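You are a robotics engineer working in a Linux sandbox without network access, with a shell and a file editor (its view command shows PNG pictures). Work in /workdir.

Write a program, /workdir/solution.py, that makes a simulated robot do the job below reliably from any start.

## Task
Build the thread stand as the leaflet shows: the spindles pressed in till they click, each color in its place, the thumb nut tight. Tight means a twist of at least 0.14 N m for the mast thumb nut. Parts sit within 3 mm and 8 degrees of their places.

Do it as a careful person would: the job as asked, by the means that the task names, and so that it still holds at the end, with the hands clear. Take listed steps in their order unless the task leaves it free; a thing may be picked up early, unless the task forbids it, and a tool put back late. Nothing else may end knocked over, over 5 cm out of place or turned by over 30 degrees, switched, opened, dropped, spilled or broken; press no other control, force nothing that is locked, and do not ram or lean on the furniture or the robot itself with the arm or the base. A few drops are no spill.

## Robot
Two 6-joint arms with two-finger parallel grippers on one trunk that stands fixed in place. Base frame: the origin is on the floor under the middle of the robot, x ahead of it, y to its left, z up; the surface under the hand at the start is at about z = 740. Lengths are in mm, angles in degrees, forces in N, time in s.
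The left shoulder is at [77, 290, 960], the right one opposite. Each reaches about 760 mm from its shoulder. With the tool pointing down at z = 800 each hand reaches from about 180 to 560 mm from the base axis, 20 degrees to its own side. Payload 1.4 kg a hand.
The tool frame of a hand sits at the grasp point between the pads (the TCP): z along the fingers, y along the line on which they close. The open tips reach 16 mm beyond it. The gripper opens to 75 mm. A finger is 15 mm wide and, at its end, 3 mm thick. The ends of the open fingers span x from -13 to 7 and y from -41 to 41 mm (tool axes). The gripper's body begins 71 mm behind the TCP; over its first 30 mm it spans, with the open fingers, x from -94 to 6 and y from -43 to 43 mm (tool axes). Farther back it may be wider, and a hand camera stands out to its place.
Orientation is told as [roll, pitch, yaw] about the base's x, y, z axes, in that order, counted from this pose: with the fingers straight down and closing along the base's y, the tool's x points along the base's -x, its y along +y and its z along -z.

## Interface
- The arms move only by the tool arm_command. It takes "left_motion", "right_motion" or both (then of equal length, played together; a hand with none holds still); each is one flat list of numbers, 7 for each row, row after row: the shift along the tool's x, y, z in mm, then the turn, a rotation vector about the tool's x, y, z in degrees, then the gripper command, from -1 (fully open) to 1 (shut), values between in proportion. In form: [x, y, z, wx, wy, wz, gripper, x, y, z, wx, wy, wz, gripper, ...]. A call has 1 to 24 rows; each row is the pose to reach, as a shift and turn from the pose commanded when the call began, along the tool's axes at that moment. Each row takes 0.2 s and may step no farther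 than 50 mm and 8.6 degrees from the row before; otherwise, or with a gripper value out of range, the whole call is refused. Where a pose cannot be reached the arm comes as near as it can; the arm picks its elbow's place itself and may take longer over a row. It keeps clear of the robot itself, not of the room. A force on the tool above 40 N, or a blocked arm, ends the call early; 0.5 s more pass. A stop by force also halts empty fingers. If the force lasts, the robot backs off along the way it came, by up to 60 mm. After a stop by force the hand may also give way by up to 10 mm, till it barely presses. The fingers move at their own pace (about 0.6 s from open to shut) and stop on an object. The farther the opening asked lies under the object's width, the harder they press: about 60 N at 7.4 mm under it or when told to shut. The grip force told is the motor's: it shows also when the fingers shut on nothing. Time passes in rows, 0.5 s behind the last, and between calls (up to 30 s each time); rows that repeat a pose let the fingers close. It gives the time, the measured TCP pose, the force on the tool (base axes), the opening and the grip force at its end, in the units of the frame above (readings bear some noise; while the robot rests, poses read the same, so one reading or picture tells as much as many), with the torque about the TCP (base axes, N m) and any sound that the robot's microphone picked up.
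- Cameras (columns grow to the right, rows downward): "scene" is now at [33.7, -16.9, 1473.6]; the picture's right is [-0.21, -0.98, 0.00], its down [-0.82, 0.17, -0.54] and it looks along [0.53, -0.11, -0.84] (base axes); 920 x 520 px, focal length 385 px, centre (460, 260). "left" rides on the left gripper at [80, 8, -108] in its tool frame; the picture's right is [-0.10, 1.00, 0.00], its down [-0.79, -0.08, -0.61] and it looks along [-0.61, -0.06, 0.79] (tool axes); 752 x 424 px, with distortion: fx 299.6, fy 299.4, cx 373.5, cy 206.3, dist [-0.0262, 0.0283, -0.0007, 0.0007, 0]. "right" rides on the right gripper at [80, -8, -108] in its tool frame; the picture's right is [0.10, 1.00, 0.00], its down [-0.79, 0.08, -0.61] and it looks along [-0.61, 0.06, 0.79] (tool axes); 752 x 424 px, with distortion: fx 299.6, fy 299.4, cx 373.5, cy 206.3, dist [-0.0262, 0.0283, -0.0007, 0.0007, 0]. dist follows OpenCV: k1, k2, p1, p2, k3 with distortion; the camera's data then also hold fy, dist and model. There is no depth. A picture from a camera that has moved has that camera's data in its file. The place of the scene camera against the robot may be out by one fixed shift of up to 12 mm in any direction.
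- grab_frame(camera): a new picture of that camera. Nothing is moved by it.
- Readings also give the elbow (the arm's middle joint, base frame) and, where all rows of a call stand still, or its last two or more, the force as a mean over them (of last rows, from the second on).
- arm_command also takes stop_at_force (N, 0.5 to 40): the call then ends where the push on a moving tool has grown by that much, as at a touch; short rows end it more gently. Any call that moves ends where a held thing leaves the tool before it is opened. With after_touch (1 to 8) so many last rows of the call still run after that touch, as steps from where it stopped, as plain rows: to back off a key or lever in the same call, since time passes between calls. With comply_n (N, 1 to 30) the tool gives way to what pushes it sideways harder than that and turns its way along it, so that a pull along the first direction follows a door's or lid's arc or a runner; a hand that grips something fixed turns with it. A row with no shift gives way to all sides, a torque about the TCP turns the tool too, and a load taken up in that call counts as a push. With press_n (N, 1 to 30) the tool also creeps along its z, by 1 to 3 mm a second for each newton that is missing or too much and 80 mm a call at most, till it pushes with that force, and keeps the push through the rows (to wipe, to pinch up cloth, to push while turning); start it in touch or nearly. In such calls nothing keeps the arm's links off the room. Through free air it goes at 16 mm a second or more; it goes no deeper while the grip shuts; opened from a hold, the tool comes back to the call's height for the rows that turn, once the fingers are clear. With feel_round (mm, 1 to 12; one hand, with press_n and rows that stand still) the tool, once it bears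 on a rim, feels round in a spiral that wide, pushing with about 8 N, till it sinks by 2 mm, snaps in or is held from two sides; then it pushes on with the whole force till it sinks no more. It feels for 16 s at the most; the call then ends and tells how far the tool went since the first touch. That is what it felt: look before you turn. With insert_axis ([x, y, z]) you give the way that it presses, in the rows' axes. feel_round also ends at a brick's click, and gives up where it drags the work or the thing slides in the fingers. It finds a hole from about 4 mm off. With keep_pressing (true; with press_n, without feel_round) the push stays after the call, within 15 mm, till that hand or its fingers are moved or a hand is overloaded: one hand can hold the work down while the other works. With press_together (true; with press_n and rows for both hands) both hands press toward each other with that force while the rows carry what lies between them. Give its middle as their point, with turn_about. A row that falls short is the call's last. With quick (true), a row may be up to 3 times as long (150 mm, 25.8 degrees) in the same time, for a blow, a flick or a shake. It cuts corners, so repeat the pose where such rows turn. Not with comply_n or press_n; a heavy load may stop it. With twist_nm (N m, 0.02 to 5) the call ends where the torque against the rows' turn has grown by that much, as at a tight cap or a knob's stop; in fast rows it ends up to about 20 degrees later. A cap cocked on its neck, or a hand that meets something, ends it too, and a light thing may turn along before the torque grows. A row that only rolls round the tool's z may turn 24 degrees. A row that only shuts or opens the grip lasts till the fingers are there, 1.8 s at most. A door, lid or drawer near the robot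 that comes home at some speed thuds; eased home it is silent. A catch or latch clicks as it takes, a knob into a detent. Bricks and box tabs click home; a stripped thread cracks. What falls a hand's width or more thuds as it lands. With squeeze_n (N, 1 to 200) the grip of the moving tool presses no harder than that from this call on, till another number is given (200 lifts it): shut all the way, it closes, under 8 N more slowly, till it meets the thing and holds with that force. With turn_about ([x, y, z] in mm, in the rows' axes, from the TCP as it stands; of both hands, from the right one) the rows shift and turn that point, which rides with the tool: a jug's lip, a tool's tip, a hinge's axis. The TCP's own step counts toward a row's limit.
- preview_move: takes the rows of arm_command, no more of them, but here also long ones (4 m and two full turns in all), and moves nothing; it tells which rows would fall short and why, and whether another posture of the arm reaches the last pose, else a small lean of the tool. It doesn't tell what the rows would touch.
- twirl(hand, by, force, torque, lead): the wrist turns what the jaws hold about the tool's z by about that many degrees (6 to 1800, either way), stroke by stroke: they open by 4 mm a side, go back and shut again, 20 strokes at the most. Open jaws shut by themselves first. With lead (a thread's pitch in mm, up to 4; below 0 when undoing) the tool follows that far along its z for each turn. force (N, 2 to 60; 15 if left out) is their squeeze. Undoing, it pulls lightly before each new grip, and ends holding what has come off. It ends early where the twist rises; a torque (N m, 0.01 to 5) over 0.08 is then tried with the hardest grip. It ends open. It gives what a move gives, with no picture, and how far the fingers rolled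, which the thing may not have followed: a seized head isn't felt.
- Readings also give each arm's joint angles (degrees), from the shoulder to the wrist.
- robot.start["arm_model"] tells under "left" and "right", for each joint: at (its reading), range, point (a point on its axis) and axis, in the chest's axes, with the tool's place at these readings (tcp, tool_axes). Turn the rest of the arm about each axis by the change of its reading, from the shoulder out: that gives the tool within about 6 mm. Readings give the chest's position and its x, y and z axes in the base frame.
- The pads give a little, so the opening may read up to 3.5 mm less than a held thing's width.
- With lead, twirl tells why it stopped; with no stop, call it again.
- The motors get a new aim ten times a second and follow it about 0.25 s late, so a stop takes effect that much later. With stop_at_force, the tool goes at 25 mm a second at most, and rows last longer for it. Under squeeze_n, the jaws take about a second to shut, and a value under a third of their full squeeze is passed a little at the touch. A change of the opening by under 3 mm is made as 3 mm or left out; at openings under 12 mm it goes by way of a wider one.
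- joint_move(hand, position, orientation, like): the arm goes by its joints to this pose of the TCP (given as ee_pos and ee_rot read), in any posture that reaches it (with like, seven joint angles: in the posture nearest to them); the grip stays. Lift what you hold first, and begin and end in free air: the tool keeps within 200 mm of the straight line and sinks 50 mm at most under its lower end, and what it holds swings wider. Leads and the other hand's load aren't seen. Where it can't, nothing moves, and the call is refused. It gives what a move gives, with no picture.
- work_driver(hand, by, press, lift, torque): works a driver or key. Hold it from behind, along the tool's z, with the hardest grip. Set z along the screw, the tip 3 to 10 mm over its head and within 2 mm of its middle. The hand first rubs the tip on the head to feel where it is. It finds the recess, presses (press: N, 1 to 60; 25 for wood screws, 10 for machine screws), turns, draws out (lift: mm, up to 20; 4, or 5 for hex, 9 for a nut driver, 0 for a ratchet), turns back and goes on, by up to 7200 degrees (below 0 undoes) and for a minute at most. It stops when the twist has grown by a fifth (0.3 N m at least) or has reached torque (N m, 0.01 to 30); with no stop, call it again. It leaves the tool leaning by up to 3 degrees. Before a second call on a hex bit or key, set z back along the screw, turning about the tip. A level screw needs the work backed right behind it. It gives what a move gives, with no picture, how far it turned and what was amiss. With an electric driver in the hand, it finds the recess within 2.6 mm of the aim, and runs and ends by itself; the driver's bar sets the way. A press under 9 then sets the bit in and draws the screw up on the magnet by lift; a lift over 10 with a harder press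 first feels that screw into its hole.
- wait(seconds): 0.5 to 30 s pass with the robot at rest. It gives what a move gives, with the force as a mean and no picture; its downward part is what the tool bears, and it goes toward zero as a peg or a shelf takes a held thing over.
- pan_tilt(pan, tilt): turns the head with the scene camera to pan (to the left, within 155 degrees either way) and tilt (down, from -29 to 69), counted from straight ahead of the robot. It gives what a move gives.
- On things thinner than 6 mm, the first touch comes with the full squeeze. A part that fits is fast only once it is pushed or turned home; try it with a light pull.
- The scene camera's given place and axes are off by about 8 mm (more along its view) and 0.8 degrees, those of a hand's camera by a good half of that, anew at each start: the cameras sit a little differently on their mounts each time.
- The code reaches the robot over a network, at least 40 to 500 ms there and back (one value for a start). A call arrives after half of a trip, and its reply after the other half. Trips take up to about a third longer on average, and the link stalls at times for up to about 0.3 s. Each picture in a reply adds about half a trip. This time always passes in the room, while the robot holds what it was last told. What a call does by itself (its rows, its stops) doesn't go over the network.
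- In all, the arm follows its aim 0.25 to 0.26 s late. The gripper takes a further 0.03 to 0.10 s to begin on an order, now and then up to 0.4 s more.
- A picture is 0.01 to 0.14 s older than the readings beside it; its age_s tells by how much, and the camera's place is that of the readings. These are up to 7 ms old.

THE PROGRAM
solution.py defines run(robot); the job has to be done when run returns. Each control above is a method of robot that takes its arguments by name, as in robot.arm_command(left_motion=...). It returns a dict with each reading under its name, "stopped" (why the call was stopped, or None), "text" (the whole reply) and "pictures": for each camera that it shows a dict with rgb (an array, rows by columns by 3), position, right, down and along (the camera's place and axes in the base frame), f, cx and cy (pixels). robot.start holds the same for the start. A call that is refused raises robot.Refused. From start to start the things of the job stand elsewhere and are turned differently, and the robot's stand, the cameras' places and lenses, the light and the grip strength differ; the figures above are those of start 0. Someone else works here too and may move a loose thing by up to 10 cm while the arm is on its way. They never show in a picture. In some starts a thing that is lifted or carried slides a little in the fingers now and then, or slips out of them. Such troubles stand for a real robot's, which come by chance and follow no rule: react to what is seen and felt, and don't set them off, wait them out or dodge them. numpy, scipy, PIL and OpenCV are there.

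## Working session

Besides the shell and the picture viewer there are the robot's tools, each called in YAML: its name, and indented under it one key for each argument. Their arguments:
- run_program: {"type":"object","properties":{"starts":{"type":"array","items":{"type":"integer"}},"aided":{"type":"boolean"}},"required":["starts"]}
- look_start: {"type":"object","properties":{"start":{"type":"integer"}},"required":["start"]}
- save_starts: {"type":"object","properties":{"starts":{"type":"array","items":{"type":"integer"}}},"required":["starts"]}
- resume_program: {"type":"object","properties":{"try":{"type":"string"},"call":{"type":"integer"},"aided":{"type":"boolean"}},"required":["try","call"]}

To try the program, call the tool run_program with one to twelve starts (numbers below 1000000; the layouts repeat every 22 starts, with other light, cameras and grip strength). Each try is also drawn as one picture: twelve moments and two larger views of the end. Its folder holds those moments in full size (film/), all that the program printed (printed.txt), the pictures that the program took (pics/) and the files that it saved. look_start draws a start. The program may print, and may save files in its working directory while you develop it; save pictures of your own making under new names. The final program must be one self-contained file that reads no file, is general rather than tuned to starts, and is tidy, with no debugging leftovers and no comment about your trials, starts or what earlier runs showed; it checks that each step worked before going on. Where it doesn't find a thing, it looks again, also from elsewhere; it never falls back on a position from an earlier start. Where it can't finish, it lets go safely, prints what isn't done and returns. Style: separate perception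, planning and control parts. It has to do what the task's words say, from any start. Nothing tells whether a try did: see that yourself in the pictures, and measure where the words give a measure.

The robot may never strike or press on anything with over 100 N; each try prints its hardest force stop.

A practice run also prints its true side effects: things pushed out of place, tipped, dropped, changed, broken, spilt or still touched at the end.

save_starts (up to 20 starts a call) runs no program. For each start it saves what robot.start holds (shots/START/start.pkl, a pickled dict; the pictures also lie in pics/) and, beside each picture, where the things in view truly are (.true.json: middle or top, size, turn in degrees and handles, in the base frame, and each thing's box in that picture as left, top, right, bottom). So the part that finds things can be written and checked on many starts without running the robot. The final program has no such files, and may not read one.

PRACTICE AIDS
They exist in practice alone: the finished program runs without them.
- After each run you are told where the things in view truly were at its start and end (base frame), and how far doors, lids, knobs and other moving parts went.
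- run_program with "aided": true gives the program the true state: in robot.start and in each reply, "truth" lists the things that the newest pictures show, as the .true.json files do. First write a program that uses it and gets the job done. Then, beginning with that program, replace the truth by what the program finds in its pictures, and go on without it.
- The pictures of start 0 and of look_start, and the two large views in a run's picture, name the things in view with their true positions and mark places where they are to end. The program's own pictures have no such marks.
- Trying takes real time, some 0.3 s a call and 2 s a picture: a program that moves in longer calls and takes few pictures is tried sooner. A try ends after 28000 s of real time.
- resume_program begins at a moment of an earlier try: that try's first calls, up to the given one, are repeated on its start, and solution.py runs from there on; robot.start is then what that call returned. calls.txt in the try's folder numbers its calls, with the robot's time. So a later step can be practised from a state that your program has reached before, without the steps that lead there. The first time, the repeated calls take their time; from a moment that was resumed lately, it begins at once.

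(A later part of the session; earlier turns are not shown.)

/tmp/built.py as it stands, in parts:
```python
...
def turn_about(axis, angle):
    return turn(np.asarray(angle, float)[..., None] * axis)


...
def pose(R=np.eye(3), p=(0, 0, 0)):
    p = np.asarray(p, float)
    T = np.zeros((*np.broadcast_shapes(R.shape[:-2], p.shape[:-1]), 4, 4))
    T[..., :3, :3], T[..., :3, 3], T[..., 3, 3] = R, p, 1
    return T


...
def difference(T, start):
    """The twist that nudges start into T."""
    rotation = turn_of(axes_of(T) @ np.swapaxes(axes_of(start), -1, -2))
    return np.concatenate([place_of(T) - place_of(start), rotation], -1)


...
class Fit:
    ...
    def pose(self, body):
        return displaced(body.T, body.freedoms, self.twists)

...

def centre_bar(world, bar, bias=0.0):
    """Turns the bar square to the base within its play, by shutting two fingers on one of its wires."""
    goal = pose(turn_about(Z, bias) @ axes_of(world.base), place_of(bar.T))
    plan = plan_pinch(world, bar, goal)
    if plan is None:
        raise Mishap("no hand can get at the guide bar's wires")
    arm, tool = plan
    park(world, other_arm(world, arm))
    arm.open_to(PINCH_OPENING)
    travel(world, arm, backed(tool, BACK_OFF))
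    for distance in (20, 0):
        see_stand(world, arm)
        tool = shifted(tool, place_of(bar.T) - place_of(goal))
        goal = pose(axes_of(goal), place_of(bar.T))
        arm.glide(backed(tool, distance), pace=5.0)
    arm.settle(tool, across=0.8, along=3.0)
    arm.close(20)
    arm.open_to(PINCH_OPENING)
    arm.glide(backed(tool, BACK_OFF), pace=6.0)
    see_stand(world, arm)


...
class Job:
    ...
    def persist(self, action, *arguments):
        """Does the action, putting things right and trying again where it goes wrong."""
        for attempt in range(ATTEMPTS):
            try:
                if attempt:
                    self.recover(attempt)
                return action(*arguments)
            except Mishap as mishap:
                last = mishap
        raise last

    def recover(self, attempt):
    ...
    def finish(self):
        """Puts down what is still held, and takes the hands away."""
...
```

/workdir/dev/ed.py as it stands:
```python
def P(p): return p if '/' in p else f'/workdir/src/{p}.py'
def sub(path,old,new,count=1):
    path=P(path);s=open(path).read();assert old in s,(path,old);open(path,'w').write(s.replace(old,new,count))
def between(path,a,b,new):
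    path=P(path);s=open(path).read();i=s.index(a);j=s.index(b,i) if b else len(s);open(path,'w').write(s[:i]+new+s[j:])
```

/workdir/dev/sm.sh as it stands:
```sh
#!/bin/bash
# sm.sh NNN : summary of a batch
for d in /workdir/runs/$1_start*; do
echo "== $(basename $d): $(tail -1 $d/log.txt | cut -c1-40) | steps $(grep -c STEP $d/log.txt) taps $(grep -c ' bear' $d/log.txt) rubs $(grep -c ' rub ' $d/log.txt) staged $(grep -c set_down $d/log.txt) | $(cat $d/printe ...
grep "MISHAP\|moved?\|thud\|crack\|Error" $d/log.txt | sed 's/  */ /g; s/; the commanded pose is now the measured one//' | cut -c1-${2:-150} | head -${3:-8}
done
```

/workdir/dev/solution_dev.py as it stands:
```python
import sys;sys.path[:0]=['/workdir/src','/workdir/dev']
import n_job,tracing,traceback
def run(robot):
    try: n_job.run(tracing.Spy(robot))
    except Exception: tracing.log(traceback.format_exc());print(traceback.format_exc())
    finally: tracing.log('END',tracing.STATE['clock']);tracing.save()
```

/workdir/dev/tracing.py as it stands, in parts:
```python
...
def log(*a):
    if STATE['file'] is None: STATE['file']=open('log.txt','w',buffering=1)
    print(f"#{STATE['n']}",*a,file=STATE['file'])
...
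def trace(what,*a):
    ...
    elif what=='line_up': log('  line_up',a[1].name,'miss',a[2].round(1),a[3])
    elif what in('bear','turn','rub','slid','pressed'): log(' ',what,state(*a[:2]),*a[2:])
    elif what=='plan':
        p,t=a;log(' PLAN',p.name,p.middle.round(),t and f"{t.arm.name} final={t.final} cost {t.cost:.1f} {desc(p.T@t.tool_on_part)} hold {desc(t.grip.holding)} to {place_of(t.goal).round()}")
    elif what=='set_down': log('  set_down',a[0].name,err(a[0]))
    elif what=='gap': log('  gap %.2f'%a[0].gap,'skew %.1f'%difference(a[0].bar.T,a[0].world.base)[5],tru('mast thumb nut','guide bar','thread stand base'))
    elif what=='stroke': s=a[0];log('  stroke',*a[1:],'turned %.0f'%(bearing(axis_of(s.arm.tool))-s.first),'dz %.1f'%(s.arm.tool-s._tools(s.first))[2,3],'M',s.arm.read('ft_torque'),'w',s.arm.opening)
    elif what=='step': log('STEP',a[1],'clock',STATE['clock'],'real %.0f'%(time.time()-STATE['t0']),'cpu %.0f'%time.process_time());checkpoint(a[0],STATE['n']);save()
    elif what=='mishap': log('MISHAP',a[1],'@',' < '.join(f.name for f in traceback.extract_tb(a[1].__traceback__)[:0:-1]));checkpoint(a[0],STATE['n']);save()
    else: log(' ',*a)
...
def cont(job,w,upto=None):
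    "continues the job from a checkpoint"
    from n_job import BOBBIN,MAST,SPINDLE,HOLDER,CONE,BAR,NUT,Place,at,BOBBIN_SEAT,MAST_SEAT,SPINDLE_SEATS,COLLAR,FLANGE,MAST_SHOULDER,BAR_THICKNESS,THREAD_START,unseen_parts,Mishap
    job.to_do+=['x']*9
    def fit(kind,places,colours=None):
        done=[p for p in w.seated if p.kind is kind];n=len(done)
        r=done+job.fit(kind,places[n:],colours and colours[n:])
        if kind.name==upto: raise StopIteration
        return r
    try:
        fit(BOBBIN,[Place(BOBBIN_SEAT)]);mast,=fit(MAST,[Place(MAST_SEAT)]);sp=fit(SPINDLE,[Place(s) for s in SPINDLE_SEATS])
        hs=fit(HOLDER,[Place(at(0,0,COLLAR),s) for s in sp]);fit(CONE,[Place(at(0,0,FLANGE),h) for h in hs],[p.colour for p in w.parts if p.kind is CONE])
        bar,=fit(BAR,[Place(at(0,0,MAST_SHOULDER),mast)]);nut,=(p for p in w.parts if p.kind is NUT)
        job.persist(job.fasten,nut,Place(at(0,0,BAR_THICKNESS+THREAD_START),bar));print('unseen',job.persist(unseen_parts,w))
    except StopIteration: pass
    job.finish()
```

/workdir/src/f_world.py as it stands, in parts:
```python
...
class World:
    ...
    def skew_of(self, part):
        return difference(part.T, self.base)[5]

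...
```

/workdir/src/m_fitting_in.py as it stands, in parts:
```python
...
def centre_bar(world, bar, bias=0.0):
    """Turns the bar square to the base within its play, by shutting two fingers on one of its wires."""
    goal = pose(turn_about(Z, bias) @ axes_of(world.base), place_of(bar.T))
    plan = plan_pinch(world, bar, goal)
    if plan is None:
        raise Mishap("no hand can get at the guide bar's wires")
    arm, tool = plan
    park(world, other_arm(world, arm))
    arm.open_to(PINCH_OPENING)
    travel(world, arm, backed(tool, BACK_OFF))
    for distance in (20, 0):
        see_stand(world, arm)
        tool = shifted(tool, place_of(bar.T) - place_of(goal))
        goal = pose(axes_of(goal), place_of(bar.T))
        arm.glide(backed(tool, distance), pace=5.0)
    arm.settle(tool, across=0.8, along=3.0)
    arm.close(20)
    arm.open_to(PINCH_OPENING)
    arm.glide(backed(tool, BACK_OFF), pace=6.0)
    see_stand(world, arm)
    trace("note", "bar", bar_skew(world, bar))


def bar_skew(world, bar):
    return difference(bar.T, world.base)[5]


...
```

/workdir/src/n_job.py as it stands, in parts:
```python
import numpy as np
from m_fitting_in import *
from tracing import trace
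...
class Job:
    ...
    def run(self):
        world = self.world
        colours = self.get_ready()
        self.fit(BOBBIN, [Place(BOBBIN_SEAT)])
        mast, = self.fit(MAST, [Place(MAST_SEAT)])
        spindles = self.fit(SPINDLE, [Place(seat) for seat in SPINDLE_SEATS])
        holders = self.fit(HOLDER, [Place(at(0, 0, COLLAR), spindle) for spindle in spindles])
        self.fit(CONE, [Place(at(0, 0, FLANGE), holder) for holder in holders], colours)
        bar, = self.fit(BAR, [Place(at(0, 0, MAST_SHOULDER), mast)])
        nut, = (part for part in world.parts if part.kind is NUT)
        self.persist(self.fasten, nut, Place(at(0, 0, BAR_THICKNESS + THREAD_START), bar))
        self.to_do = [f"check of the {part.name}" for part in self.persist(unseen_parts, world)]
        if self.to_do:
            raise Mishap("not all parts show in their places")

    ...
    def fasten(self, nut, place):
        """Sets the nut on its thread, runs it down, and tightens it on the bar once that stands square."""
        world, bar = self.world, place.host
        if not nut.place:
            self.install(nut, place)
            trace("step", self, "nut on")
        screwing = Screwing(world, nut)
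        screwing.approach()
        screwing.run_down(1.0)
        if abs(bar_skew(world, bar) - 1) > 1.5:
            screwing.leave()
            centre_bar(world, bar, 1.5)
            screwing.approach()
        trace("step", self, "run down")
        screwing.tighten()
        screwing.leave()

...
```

```bash
cd /workdir; export OMP_NUM_THREADS=1 OPENBLAS_NUM_THREADS=1; python3 - <<'E'
import sys;sys.path[:0]=['dev']
from ed import *
sub('m_fitting_in','''    trace("note", "bar", bar_skew(world, bar))


def bar_skew(world, bar):
    return difference(bar.T, world.base)[5]
''','''    trace("note", "bar", world.skew_of(bar))
''')
sub('m_fitting_in','''def centre_bar(world, bar, bias=0.0):
    """Turns the bar square to the base within its play, by shutting two fingers on one of its wires."""
    goal = pose(turn_about(Z, bias)''','''def centre_bar(world, bar, skew):
    """Turns the bar within its play to this skew from the base, by shutting two fingers on one of its wires."""
    goal = pose(turn_about(Z, skew)''')
sub('n_job','abs(bar_skew(world, bar) - 1)','abs(world.skew_of(bar) - 1)')
sub('n_job','''        self.to_do = [f"check''','''        if abs(world.skew_of(bar)) > 3:
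            self.persist(centre_bar, world, bar, np.sign(world.skew_of(bar)))
        self.to_do = [f"check''')
sub('n_job','''            except Mishap as mishap:
                trace("mishap", self, mishap)''','''            except (Mishap, ValueError) as mishap:  # a fit or a plan with nothing to go on raises the latter
                trace("mishap", self, mishap)''')
sub('n_job','''    except Mishap as mishap:
        print(f"Stopped: {mishap}. Not done: {', '.join(job.to_do)}.")
    finally:
        job.finish()''','''    except Exception as trouble:
        trace("mishap", job, trouble)
        print(f"Stopped: {trouble}. Not done: {', '.join(job.to_do)}.")
    job.finish()''')
sub('n_job','''            except Mishap as mishap:
                print(f"The {arm.name} hand couldn't be cleared: {mishap}.")''','''            except Exception as trouble:
                print(f"The {arm.name} hand couldn't be cleared: {trouble}.")''')
sub('/workdir/dev/tracing.py',"log('MISHAP',a[1],'@',","log('MISHAP',a[1] if type(a[1]).__name__=='Mishap' else 'Error '+repr(a[1]),'@',")
sub('/workdir/dev/tracing.py',"print('unseen',job.persist(unseen_parts,w))","abs(w.skew_of(bar))>3 and job.persist(n_job.centre_bar,w,bar,np.sign(w.skew_of(bar)));print('unseen',job.persist(unseen_parts,w))")
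sub('/workdir/dev/tracing.py',"    job.to_do+=['x']*9","    import n_job;job.to_do+=['x']*9")
E
cp dev/solution_dev.py solution.py; timeout 500 python3 dev/fake.py 3 2>&1 | tail -5; python3 dev/build.py /tmp/built.py; rm -rf /tmp/src_030; cp -r src /tmp/src_030
```

```text
Stopped: the bobbin doesn't show anywhere. Not done: bobbin, mast, spindles, cone holders, cones, guide bar, thumb nut.
unused: []
2805 lines; longest 140
```

run_program:
  starts: [45,50,53,60,62,63,65,66]
  aided: true

```text
start 45: the program ran to its end; ended at 3036 s after 1368 calls; force stops 0; side effects: none; picture: runs/030_start45/film.png
truly, at the start (base frame, mm): red thread cone middle [450.0, -256.0, 769.0], turned -145.0 degrees; cone holder middle [573.0, 223.0, 765.0], turned 135.0 degrees; yellow thread cone middle [483.0, -364.0, 780.0], turned -15.0 degrees; cone holder middle [695.0, 317.0, 765.0], turned 121.0 degrees; blue thread cone middle [594.0, -220.0, 780.0], turned 43.0 degrees; square mast middle [688.0, 164.0, 765.0], turned 44.0 degrees; guide bar middle [677.0, -220.0, 763.0], turned -90.0 degrees; wound bobbin middle [468.0, -104.0, 751.0], turned -84.0 degrees; spindle middle [523.0, 232.0, 797.0], turned -90.0 degrees; spindle middle [523.0, 190.0, 797.0], turned -90.0 degrees; spindle middle [523.0, 148.0, 797.0], turned -90.0 degrees; mast thumb nut middle [424.0, 102.0, 747.0], turned 159.0 degrees; thread stand base middle [554.0, -20.0, 771.0], turned -90.0 degrees; thread stand parts board middle [608.0, -20.0, 753.0], turned -90.0 degrees
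truly, at the end (base frame, mm): cone holder middle [529.0, 54.0, 788.0], turned -119.0 degrees; red thread cone middle [529.0, 55.0, 807.0], turned -105.0 degrees; cone holder middle [528.0, -95.0, 788.0], turned 115.0 degrees; yellow thread cone middle [528.0, -21.0, 807.0], turned 25.0 degrees; cone holder middle [529.0, -20.0, 788.0], turned 93.0 degrees; blue thread cone middle [527.0, -95.0, 807.0], turned 63.0 degrees; square mast middle [593.0, -20.0, 866.0], turned -3.0 degrees; guide bar middle [562.0, -20.0, 955.0], turned -91.0 degrees; wound bobbin middle [593.0, -100.0, 779.0], turned 29.0 degrees; spindle middle [529.0, -20.0, 799.0], turned -109.0 degrees; spindle middle [529.0, -95.0, 799.0], turned -120.0 degrees; mast thumb nut middle [593.0, -20.0, 966.0], turned 36.0 degrees; jar sealer middle [415.0, 780.0, 970.0], turned 0.0 degrees
truly, parts that move: jar sealer head slides from 0 (shut) to 36 (open) mm: 0.2 at the start, 0.2 to 0.2 on the way, 0.2 at the end
Stopped: the thumb nut doesn't show on the mast. Not done: thumb nut.

start 50: the program did not end by itself; ended at 1146 s after 562 calls; force stops 0; side effects: none; picture: runs/030_start50/film.png
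truly, at the start (base frame, mm): cone holder middle [530.0, 333.0, 754.0], turned -59.0 degrees; red thread cone middle [446.0, -230.0, 780.0], turned -99.0 degrees; cone holder middle [730.0, 30.0, 754.0], turned -30.0 degrees; yellow thread cone middle [384.0, -305.0, 759.0], turned -84.0 degrees; cone holder middle [727.0, 119.0, 754.0], turned 147.0 degrees; blue thread cone middle [524.0, -479.0, 759.0], turned 19.0 degrees; square mast middle [638.0, 114.0, 765.0], turned 44.0 degrees; guide bar middle [627.0, -270.0, 763.0], turned -90.0 degrees; wound bobbin middle [543.0, -216.0, 757.0], turned 169.0 degrees; spindle middle [473.0, 182.0, 797.0], turned -90.0 degrees; spindle middle [473.0, 140.0, 797.0], turned -90.0 degrees; spindle middle [473.0, 98.0, 797.0], turned -90.0 degrees; mast thumb nut middle [403.0, -78.0, 747.0], turned 16.0 degrees; thread stand base middle [504.0, -70.0, 771.0], turned -90.0 degrees; thread stand parts board middle [558.0, -70.0, 753.0], turned -90.0 degrees
truly, at the end (base frame, mm): cone holder middle [478.0, -70.0, 788.0], turned -88.0 degrees; red thread cone middle [477.0, 5.0, 807.0], turned -69.0 degrees; cone holder middle [478.0, 5.0, 788.0], turned -43.0 degrees; yellow thread cone middle [477.0, -71.0, 807.0], turned 55.0 degrees; cone holder middle [478.0, -145.0, 788.0], turned 134.0 degrees; blue thread cone middle [477.0, -145.0, 807.0], turned 25.0 degrees; square mast middle [542.0, -70.0, 866.0], turned -90.0 degrees; guide bar middle [627.0, -270.0, 763.0], turned -90.0 degrees; wound bobbin middle [542.0, -150.0, 779.0], turned 178.0 degrees; spindle middle [478.0, 5.0, 799.0], turned -120.0 degrees; spindle middle [478.0, -70.0, 799.0], turned -111.0 degrees; spindle middle [478.0, -145.0, 799.0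], turned -122.0 degrees; mast thumb nut middle [403.0, -78.0, 747.0], turned 16.0 degrees; thread stand base middle [504.0, -70.0, 771.0], turned -90.0 degrees; thread stand parts board middle [558.0, -70.0, 753.0], turned -90.0 degrees
truly, parts that move: jar sealer pump slides from 0 (shut) to 40 (open) mm: -0 at the start, -0 to -0 on the way, -0 at the end; jar sealer head slides from 0 (shut) to 36 (open) mm: 0.2 at the start, 0.2 to 0.2 on the way, 0.2 at the end

start 53: the program ran to its end; ended at 1835 s after 797 calls; force stops 0; side effects: none; picture: runs/030_start53/film.png
truly, at the start (base frame, mm): cone holder middle [566.0, 226.0, 765.0], turned -45.0 degrees; red thread cone middle [393.0, -367.0, 769.0], turned 127.0 degrees; cone holder middle [549.0, 43.0, 765.0], turned 100.0 degrees; yellow thread cone middle [377.0, -481.0, 759.0], turned 114.0 degrees; cone holder middle [455.0, 221.0, 765.0], turned -40.0 degrees; blue thread cone middle [372.0, -271.0, 759.0], turned 91.0 degrees; square mast middle [638.0, 64.0, 765.0], turned 45.0 degrees; guide bar middle [627.0, -320.0, 763.0], turned -90.0 degrees; wound bobbin middle [627.0, -80.0, 757.0], turned -7.0 degrees; spindle middle [473.0, 132.0, 797.0], turned -90.0 degrees; spindle middle [473.0, 90.0, 797.0], turned -90.0 degrees; spindle middle [473.0, 48.0, 797.0], turned -90.0 degrees; mast thumb nut middle [628.0, -165.0, 758.0], turned -90.0 degrees; jar sealer middle [365.0, 680.0, 970.0], turned 0.0 degrees; jar sealer pump middle [435.0, 700.0, 996.0], slid to -0.0 (shut 0.0, open 40.0); thread stand base middle [504.0, -120.0, 771.0], turned -90.0 degrees
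truly, at the end (base frame, mm): cone holder middle [478.0, -44.0, 788.0], turned -75.0 degrees; red thread cone middle [477.0, -44.0, 807.0], turned 177.0 degrees; cone holder middle [477.0, -195.0, 788.0], turned 82.0 degrees; yellow thread cone middle [478.0, -119.0, 807.0], turned -35.0 degrees; cone holder middle [478.0, -119.0, 788.0], turned -113.0 degrees; blue thread cone middle [477.0, -196.0, 807.0], turned -105.0 degrees; square mast middle [542.0, -120.0, 866.0], turned -3.0 degrees; guide bar middle [511.0, -120.0, 955.0], turned -91.0 degrees; wound bobbin middle [542.0, -200.0, 779.0], turned -22.0 degrees; spindle middle [478.0, -45.0, 799.0], turned -122.0 degrees; spindle middle [478.0, -120.0, 799.0], turned -99.0 degrees; spindle middle [477.0, -195.0, 799.0], turned -123.0 degrees; mast thumb nut middle [542.0, -120.0, 966.0], turned 179.0 degrees; jar sealer middle [365.0, 680.0, 970.0], turned 0.0 degrees; jar sealer pump middle [435.0, 700.0, 996.0], slid to -0.0 (shut 0.0, open 40.0); canning lid middle [580.0, 580.0, 951.0], turned -10.0 degrees
truly, parts that move: jar sealer pump slides from 0 (shut) to 40 (open) mm: -0 at the start, -0 to -0 on the way, -0 at the end; jar sealer head slides from 0 (shut) to 36 (open) mm: 0.2 at the start, 0.2 to 0.2 on the way, 0.2 at the end
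The thread stand is built.

start 60: the program ran to its end; ended at 1677 s after 727 calls; force stops 0; side effects: none; picture: runs/030_start60/film.png
truly, at the start (base frame, mm): cone holder middle [403.0, 292.0, 754.0], turned 104.0 degrees; red thread cone middle [377.0, -223.0, 769.0], turned -41.0 degrees; cone holder middle [391.0, 130.0, 754.0], turned 125.0 degrees; yellow thread cone middle [516.0, -427.0, 759.0], turned 24.0 degrees; cone holder middle [744.0, -73.0, 754.0], turned 110.0 degrees; blue thread cone middle [459.0, -182.0, 780.0], turned -130.0 degrees; square mast middle [638.0, 164.0, 765.0], turned 43.0 degrees; guide bar middle [627.0, -220.0, 763.0], turned -90.0 degrees; wound bobbin middle [537.0, -242.0, 757.0], turned 57.0 degrees; spindle middle [473.0, 232.0, 797.0], turned -90.0 degrees; spindle middle [473.0, 190.0, 797.0], turned -90.0 degrees; spindle middle [473.0, 148.0, 797.0], turned -90.0 degrees; mast thumb nut middle [430.0, -287.0, 758.0], turned -88.0 degrees; jar sealer middle [365.0, 780.0, 970.0], turned 0.0 degrees; canning lid middle [580.0, 680.0, 951.0], turned -10.0 degrees; new plum jam jar middle [580.0, 680.0, 896.0], turned -10.0 degrees
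truly, at the end (base frame, mm): red thread cone middle [477.0, 56.0, 807.0], turned -12.0 degrees; cone holder middle [477.0, -20.0, 788.0], turned 125.0 degrees; yellow thread cone middle [477.0, -20.0, 807.0], turned 35.0 degrees; cone holder middle [477.0, -94.0, 788.0], turned 109.0 degrees; blue thread cone middle [477.0, -94.0, 807.0], turned -120.0 degrees; square mast middle [541.0, -20.0, 866.0], turned -3.0 degrees; guide bar middle [511.0, -18.0, 955.0], turned -93.0 degrees; wound bobbin middle [541.0, -100.0, 779.0], turned 66.0 degrees; spindle middle [478.0, 56.0, 799.0], turned -110.0 degrees; spindle middle [477.0, -19.0, 799.0], turned -109.0 degrees; spindle middle [477.0, -94.0, 799.0], turned -121.0 degrees; mast thumb nut middle [541.0, -20.0, 966.0], turned -156.0 degrees; jar sealer middle [365.0, 780.0, 970.0], turned 0.0 degrees; canning lid middle [580.0, 680.0, 951.0], turned -10.0 degrees
truly, parts that move: jar sealer pump slides from 0 (shut) to 40 (open) mm: -0 at the start, -0 to -0 on the way, -0 at the end; jar sealer head slides from 0 (shut) to 36 (open) mm: 0.2 at the start, 0.2 to 0.2 on the way, 0.2 at the end
The thread stand is built.

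start 62: the program ran to its end; ended at 1937 s after 750 calls; force stops 0; side effects: none; picture: runs/030_start62/film.png
truly, at the start (base frame, mm): cone holder middle [544.0, 239.0, 765.0], turned 37.0 degrees; red thread cone middle [491.0, -285.0, 780.0], turned -21.0 degrees; cone holder middle [735.0, -178.0, 754.0], turned -49.0 degrees; yellow thread cone middle [514.0, -471.0, 780.0], turned -25.0 degrees; cone holder middle [589.0, 126.0, 765.0], turned 115.0 degrees; blue thread cone middle [393.0, -225.0, 769.0], turned -156.0 degrees; square mast middle [638.0, 64.0, 765.0], turned 44.0 degrees; guide bar middle [627.0, -320.0, 763.0], turned -90.0 degrees; wound bobbin middle [628.0, -95.0, 757.0], turned -90.0 degrees; spindle middle [473.0, 132.0, 797.0], turned -90.0 degrees; spindle middle [473.0, 90.0, 797.0], turned -90.0 degrees; spindle middle [473.0, 48.0, 797.0], turned -90.0 degrees; mast thumb nut middle [407.0, -103.0, 747.0], turned -24.0 degrees; jar sealer middle [365.0, 680.0, 970.0], turned 0.0 degrees; jar sealer pump middle [435.0, 700.0, 996.0], slid to -0.0 (shut 0.0, open 40.0); new plum jam jar middle [580.0, 580.0, 896.0], turned -10.0 degrees
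truly, at the end (base frame, mm): cone holder middle [478.0, -45.0, 788.0], turned -3.0 degrees; red thread cone middle [478.0, -45.0, 807.0], turned 18.0 degrees; cone holder middle [478.0, -195.0, 788.0], turned -58.0 degrees; yellow thread cone middle [479.0, -119.0, 807.0], turned 25.0 degrees; cone holder middle [478.0, -119.0, 788.0], turned 106.0 degrees; blue thread cone middle [479.0, -196.0, 807.0], turned -146.0 degrees; square mast middle [542.0, -120.0, 866.0], turned -93.0 degrees; guide bar middle [512.0, -120.0, 955.0], turned -91.0 degrees; wound bobbin middle [542.0, -200.0, 779.0], turned -100.0 degrees; spindle middle [479.0, -45.0, 799.0], turned -120.0 degrees; spindle middle [479.0, -120.0, 799.0], turned -100.0 degrees; spindle middle [478.0, -195.0, 799.0], turned -120.0 degrees; mast thumb nut middle [542.0, -120.0, 966.0], turned -157.0 degrees; jar sealer middle [365.0, 680.0, 970.0], turned 0.0 degrees; canning lid middle [580.0, 580.0, 951.0], turned -10.0 degrees; new plum jam jar middle [580.0, 580.0, 896.0], turned -10.0 degrees
truly, parts that move: jar sealer pump slides from 0 (shut) to 40 (open) mm: -0 at the start, -0 to -0 on the way, -0 at the end; jar sealer head slides from 0 (shut) to 36 (open) mm: 0.2 at the start, 0.2 to 0.2 on the way, 0.2 at the end
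The thread stand is built.

start 63: the program ran to its end; ended at 1911 s after 774 calls; force stops 0; side effects: none; picture: runs/030_start63/film.png
truly, at the start (base frame, mm): cone holder middle [510.0, 255.0, 761.0], turned -133.0 degrees; red thread cone middle [485.0, -267.0, 780.0], turned -8.0 degrees; cone holder middle [612.0, 251.0, 762.0], turned 136.0 degrees; yellow thread cone middle [452.0, -449.0, 780.0], turned 88.0 degrees; cone holder middle [727.0, 114.0, 754.0], turned -94.0 degrees; blue thread cone middle [394.0, -231.0, 769.0], turned 143.0 degrees; square mast middle [638.0, 64.0, 765.0], turned 43.0 degrees; guide bar middle [627.0, -320.0, 763.0], turned -90.0 degrees; wound bobbin middle [628.0, -95.0, 757.0], turned -90.0 degrees; spindle middle [473.0, 132.0, 797.0], turned -90.0 degrees; spindle middle [473.0, 90.0, 797.0], turned -90.0 degrees; spindle middle [473.0, 48.0, 797.0], turned -90.0 degrees; mast thumb nut middle [514.0, -343.0, 758.0], turned 133.0 degrees; thread stand base middle [504.0, -120.0, 771.0], turned -90.0 degrees; thread stand parts board middle [558.0, -120.0, 753.0], turned -90.0 degrees
truly, at the end (base frame, mm): cone holder middle [478.0, -119.0, 788.0], turned -175.0 degrees; red thread cone middle [478.0, -45.0, 807.0], turned 23.0 degrees; cone holder middle [478.0, -194.0, 788.0], turned 83.0 degrees; yellow thread cone middle [478.0, -118.0, 807.0], turned 128.0 degrees; cone holder middle [478.0, -45.0, 788.0], turned -109.0 degrees; blue thread cone middle [478.0, -194.0, 807.0], turned 152.0 degrees; square mast middle [542.0, -120.0, 866.0], turned -89.0 degrees; guide bar middle [512.0, -119.0, 955.0], turned -92.0 degrees; wound bobbin middle [542.0, -200.0, 779.0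], turned -98.0 degrees; spindle middle [478.0, -120.0, 799.0], turned -99.0 degrees; spindle middle [478.0, -195.0, 799.0], turned -122.0 degrees; mast thumb nut middle [542.0, -120.0, 966.0], turned 47.0 degrees; jar sealer head middle [320.0, 671.0, 1027.0], slid to 0.2 (shut 0.0, open 36.0); jar sealer middle [365.0, 680.0, 970.0], turned 0.0 degrees; jar sealer pump middle [435.0, 700.0, 996.0], slid to -0.0 (shut 0.0, open 40.0); canning lid middle [580.0, 580.0, 951.0], turned -10.0 degrees
truly, parts that move: jar sealer head slides from 0 (shut) to 36 (open) mm: 0.2 at the start, 0.2 to 0.2 on the way, 0.2 at the end; jar sealer pump slides from 0 (shut) to 40 (open) mm: -0 at the start, -0 to -0 on the way, -0 at the end
The thread stand is built.

start 65: the program ran to its end; ended at 1484 s after 610 calls; force stops 0; side effects: none; picture: runs/030_start65/film.png
truly, at the start (base frame, mm): cone holder middle [705.0, 193.0, 760.0], turned 0.0 degrees; red thread cone middle [371.0, -291.0, 759.0], turned 69.0 degrees; cone holder middle [561.0, 269.0, 765.0], turned -134.0 degrees; yellow thread cone middle [380.0, -228.0, 759.0], turned 74.0 degrees; cone holder middle [748.0, -134.0, 754.0], turned 38.0 degrees; blue thread cone middle [464.0, -476.0, 769.0], turned 166.0 degrees; square mast middle [638.0, 114.0, 765.0], turned 46.0 degrees; guide bar middle [627.0, -270.0, 763.0], turned -90.0 degrees; wound bobbin middle [361.0, -197.0, 746.0], turned -42.0 degrees; spindle middle [473.0, 182.0, 797.0], turned -90.0 degrees; spindle middle [473.0, 140.0, 797.0], turned -90.0 degrees; spindle middle [473.0, 98.0, 797.0], turned -90.0 degrees; mast thumb nut middle [383.0, 19.0, 747.0], turned -62.0 degrees; thread stand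 base middle [504.0, -70.0, 771.0], turned -90.0 degrees; jar sealer middle [365.0, 730.0, 970.0], turned 0.0 degrees; jar sealer pump middle [435.0, 750.0, 996.0], slid to -0.0 (shut 0.0, open 40.0)
truly, at the end (base frame, mm): cone holder middle [478.0, -70.0, 788.0], turned -11.0 degrees; red thread cone middle [288.0, -241.0, 759.0], turned 58.0 degrees; cone holder middle [478.0, 5.0, 788.0], turned -164.0 degrees; yellow thread cone middle [380.0, -228.0, 759.0], turned 74.0 degrees; cone holder middle [478.0, -144.0, 788.0], turned 55.0 degrees; blue thread cone middle [343.0, -549.0, 769.0], turned 167.0 degrees; square mast middle [542.0, -70.0, 866.0], turned 0.0 degrees; guide bar middle [627.0, -270.0, 763.0], turned -90.0 degrees; wound bobbin middle [542.0, -150.0, 779.0], turned -133.0 degrees; spindle middle [479.0, 5.0, 799.0], turned -120.0 degrees; spindle middle [478.0, -70.0, 799.0], turned -99.0 degrees; spindle middle [478.0, -145.0, 799.0], turned -121.0 degrees; mast thumb nut middle [383.0, 19.0, 747.0], turned -62.0 degrees; jar sealer middle [365.0, 730.0, 970.0], turned 0.0 degrees; thread stand base middle [504.0, -70.0, 771.0], turned -90.0 degrees; canning lid middle [580.0, 630.0, 951.0], turned -10.0 degrees
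truly, parts that move: jar sealer pump slides from 0 (shut) to 40 (open) mm: -0 at the start, -0 to -0 on the way, -0 at the end; jar sealer head slides from 0 (shut) to 36 (open) mm: 0.2 at the start, 0.2 to 0.2 on the way, 0.2 at the end
Stopped: arm_command was refused: row 22 steps farther than a row can; nothing moved. Not done: cones, guide bar, thumb nut.

start 66: the program ran to its end; ended at 2188 s after 872 calls; force stops 0; side effects: none; picture: runs/030_start66/film.png
truly, at the start (base frame, mm): cone holder middle [429.0, 156.0, 765.0], turned 86.0 degrees; red thread cone middle [458.0, -424.0, 780.0], turned -68.0 degrees; cone holder middle [594.0, 181.0, 765.0], turned 82.0 degrees; yellow thread cone middle [384.0, -219.0, 769.0], turned 152.0 degrees; cone holder middle [729.0, 49.0, 754.0], turned -88.0 degrees; blue thread cone middle [490.0, -502.0, 769.0], turned -67.0 degrees; square mast middle [638.0, 64.0, 765.0], turned 44.0 degrees; guide bar middle [627.0, -320.0, 763.0], turned -90.0 degrees; wound bobbin middle [628.0, -95.0, 757.0], turned -90.0 degrees; spindle middle [473.0, 132.0, 797.0], turned -90.0 degrees; spindle middle [473.0, 90.0, 797.0], turned -90.0 degrees; spindle middle [473.0, 48.0, 797.0], turned -90.0 degrees; mast thumb nut middle [533.0, -355.0, 758.0], turned -138.0 degrees; jar sealer middle [365.0, 680.0, 970.0], turned 0.0 degrees; thread stand base middle [504.0, -120.0, 771.0], turned -90.0 degrees; jar sealer pump middle [435.0, 700.0, 996.0], slid to -0.0 (shut 0.0, open 40.0)
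truly, at the end (base frame, mm): cone holder middle [429.0, 156.0, 765.0], turned 86.0 degrees; red thread cone middle [458.0, -424.0, 780.0], turned -68.0 degrees; cone holder middle [541.0, 204.0, 765.0], turned 82.0 degrees; yellow thread cone middle [384.0, -219.0, 769.0], turned 152.0 degrees; cone holder middle [747.0, 30.0, 754.0], turned -78.0 degrees; blue thread cone middle [490.0, -502.0, 769.0], turned -67.0 degrees; square mast middle [543.0, -120.0, 866.0], turned -90.0 degrees; guide bar middle [627.0, -320.0, 763.0], turned -90.0 degrees; wound bobbin middle [543.0, -200.0, 779.0], turned -98.0 degrees; spindle middle [478.0, -45.0, 799.0], turned -110.0 degrees; spindle middle [478.0, -120.0, 799.0], turned -99.0 degrees; spindle middle [478.0, -195.0, 799.0], turned -121.0 degrees; mast thumb nut middle [533.0, -355.0, 758.0], turned -138.0 degrees; jar sealer middle [365.0, 680.0, 970.0], turned 0.0 degrees; jar sealer pump middle [435.0, 700.0, 996.0], slid to -0.0 (shut 0.0, open 40.0); canning lid middle [580.0, 580.0, 951.0], turned -10.0 degrees
truly, parts that move: jar sealer pump slides from 0 (shut) to 40 (open) mm: -0 at the start, -0 to -0 on the way, -0 at the end; jar sealer head slides from 0 (shut) to 36 (open) mm: 0.2 at the start, 0.2 to 0.2 on the way, 0.2 at the end
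Stopped: the cone holder isn't where it was. Not done: cone holders, cones, guide bar, thumb nut.
```

```bash
cd /workdir; dev/sm.sh 030 170 12; ls runs/030_start50 | head -30; cat runs/030_start50/printed.txt | tail; tail -5 runs/030_start50/log.txt | cut -c1-200; tail -3 runs/030_start50/calls.txt | cut -c1-200
```

```text
== 030_start45: #1368 END 3036.0 | steps 25 taps 14 rubs 4 staged 0 | Stopped: the thumb nut doesn't show on the mast. Not done: thumb nut.
#119 MISHAP the bobbin doesn't show anywhere @ search_for < make_sure_of
#185 MISHAP the bobbin doesn't show anywhere @ search_for < make_sure_of
#255 MISHAP the bobbin doesn't show anywhere @ search_for < make_sure_of
#329 MISHAP the bobbin doesn't show anywhere @ search_for < make_sure_of
#393 MISHAP the bobbin doesn't show anywhere @ search_for < make_sure_of
#1100 MISHAP the thumb nut doesn't show on the mast @ look < run_down < fasten
#1156 MISHAP the thumb nut doesn't show on the mast @ look < tighten < fasten
#1180 MISHAP the thumb nut doesn't show on the mast @ look < run_down < fasten
#1240 MISHAP the thumb nut doesn't show on the mast @ look < tighten < fasten
#1264 MISHAP the thumb nut doesn't show on the mast @ look < run_down < fasten
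#1288 MISHAP the thumb nut doesn't show on the mast @ look < run_down < fasten
#1318 MISHAP the thumb nut doesn't show on the mast @ look < tighten < fasten
== 030_start50: #562 STEP blue cone clock 1145.7 real 15 | steps 12 taps 12 rubs 2 staged 2 | 
#82 moved? cone holder
== 030_start53: #797 END 1834.5 | steps 15 taps 22 rubs 6 staged 3 | The thread stand is built.
#76 moved? thumb nut
== 030_start60: #727 END 1676.8 | steps 15 taps 20 rubs 2 staged 1 | The thread stand is built.
#71 moved? cone holder
#113 moved? cone holder
== 030_start62: #750 END 1937.2 | steps 15 taps 18 rubs 1 staged 1 | The thread stand is built.
#77 moved? cone holder
== 030_start63: #774 END 1911.0 | steps 15 taps 18 rubs 4 staged 1 | The thread stand is built.
#85 moved? cone holder
== 030_start65: #610 END 1484.0 | steps 9 taps 15 rubs 2 staged 2 | Stopped: arm_command was refused: row 22 steps farther than a row can; nothing moved. Not done: cones, guide bar, thumb nut.
#76 moved? cone holder
#407 MISHAP the red cone slipped out of the right hand @ check_hold < play < must_play < follow < travel < set_down < fetch < install
#441 MISHAP the fingers missed the red cone @ take < fetch < install
#445 moved? yellow cone
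#471 MISHAP arm_command was refused: row 16 steps farther than a row can; nothing moved @ call < _send < play < must_play < nudge < correct < settle < take < fetch < inst
#475 moved? yellow cone
#497 MISHAP arm_command was refused: row 20 steps farther than a row can; nothing moved @ call < _send < play < must_play < nudge < correct < settle < take < fetch < inst
#521 MISHAP arm_command was refused: row 21 steps farther than a row can; nothing moved @ call < _send < play < must_play < nudge < correct < settle < take < fetch < inst
#543 MISHAP arm_command was refused: row 22 steps farther than a row can; nothing moved @ call < _send < play < must_play < nudge < correct < settle < take < fetch < inst
#565 MISHAP arm_command was refused: row 23 steps farther than a row can; nothing moved @ call < _send < play < must_play < nudge < correct < settle < take < fetch < inst
#587 MISHAP arm_command was refused: row 24 steps farther than a row can; nothing moved @ call < _send < play < must_play < nudge < correct < settle < take < fetch < inst
#609 MISHAP arm_command was refused: row 22 steps farther than a row can; nothing moved @ call < _send < play < must_play < nudge < correct < settle < take < fetch < inst
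== 030_start66: #872 END 2188.4 | steps 6 taps 7 rubs 0 staged 0 | Stopped: the cone holder isn't where it was. Not done: cone holders, cones, guide bar, thumb nut.
#57 moved? cone holder
#73 MISHAP the cone holder slipped out of the left hand @ check_hold < play < must_play < nudge < correct < shift < take < move_aside
#86 moved? cone holder
#296 MISHAP no hand can get at the cone holder @ make_room < fetch < install
#367 MISHAP the cone holder doesn't show anywhere @ search_for < make_sure_of < fetch < install
#424 MISHAP the fingers missed the cone holder @ take < fetch < install
#522 MISHAP the cone holder doesn't show anywhere @ search_for < make_sure_of < fetch < install
#593 MISHAP the cone holder doesn't show anywhere @ search_for < make_sure_of < fetch < install
#669 MISHAP the cone holder doesn't show anywhere @ search_for < make_sure_of < fetch < install
#710 MISHAP the cone holder isn't where it was @ take < fetch < install
#798 MISHAP the cone holder doesn't show anywhere @ search_for < make_sure_of < fetch < install
#871 MISHAP the cone holder isn't where it was @ take < fetch < install
calls.txt
cp_121.pkl
cp_182.pkl
cp_220.pkl
cp_258.pkl
cp_298.pkl
cp_341.pkl
cp_387.pkl
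cp_432.pkl
cp_465.pkl
cp_52.pkl
cp_527.pkl
cp_562.pkl
film
film.png
log.txt
pics
printed.txt
shots.pkl
solution.py
#561    look 127 r sup 0.64/172 0.72/212 0.43/35 0.67/119 0.38/7 0.37/7 0.53/55 0.47/63 0.37/82 0.62/97 0.59/113 ign 1 tw [ 0.2  0.2 -0.1 -0.1  0.1  0. ]
#562    look 128 l sup 0.62/66 0.69/130 0.47/10 ign 9 tw [-0.   0.   0.1  0.  -0.   0. ]
#562    fit blue cone [127, 128] 0.61/161 0.70/144 [-1.8 -0.5 -0.1  0.  -0.4  0. ] err[-0.3  0.1 -0.3] tilt 0.5/0 base [-0.3  0.5 -0. ]
#562   seated blue cone [-1.77 -0.46 -0.15  0.01 -0.41  0.04] 0.6678411883281643 0.6530243775930962 [-1.23 -0.31 -0.07  0.09 -0.98  0.02]
#562 STEP blue cone clock 1145.7 real 1526 cpu 153
560 1145.7 s arm_command
561 1145.8 s grab_frame
562 1146.2 s grab_frame
```

```bash
cd /workdir; export OMP_NUM_THREADS=1 OPENBLAS_NUM_THREADS=1; free -m; cat /sys/fs/cgroup/memory.max /sys/fs/cgroup/memory.peak /sys/fs/cgroup/memory.events 2>/dev/null; dmesg 2>/dev/null | tail -5; ls -la runs/030_start50/*.pkl | tail -4; ls -la --time-style=full-iso runs/030_start*/log.txt; df -h /workdir | tail -1; du -sh runs/030_start5*; grep -h STEP runs/030_start53/log.txt | tail -3
```

```text
               total        used        free      shared  buff/cache   available
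Mem:            3984         330        3031          13         860        3653
Swap:              0           0           0
-rw-r--r-- 1 agent agent  27427525 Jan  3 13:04 runs/030_start50/cp_52.pkl
-rw-r--r-- 1 agent agent 300126224 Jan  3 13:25 runs/030_start50/cp_527.pkl
-rw-r--r-- 1 agent agent 278506213 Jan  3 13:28 runs/030_start50/cp_562.pkl
-rw-r--r-- 1 agent agent  65403877 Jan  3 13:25 runs/030_start50/shots.pkl
-rw-r--r-- 1 agent agent 93150 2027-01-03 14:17:30.108104832 +0000 runs/030_start45/log.txt
-rw-r--r-- 1 agent agent 35831 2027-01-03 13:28:14.035980150 +0000 runs/030_start50/log.txt
-rw-r--r-- 1 agent agent 51427 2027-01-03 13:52:19.324041109 +0000 runs/030_start53/log.txt
-rw-r--r-- 1 agent agent 49267 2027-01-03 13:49:29.192033934 +0000 runs/030_start60/log.txt
-rw-r--r-- 1 agent agent 48414 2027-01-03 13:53:01.512042889 +0000 runs/030_start62/log.txt
-rw-r--r-- 1 agent agent 50092 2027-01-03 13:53:22.584043778 +0000 runs/030_start63/log.txt
-rw-r--r-- 1 agent agent 36931 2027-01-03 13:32:35.439991175 +0000 runs/030_start65/log.txt
-rw-r--r-- 1 agent agent 75758 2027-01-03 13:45:03.288022718 +0000 runs/030_start66/log.txt
/dev/vda        252G   34G   48G  42% /
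2.1G	runs/030_start50
3.2G	runs/030_start53
#617 STEP guide bar clock 1270.4 real 1899 cpu 175
#657 STEP nut on clock 1348.2 real 2017 cpu 186
#760 STEP run down clock 1720.2 real 2798 cpu 204
```

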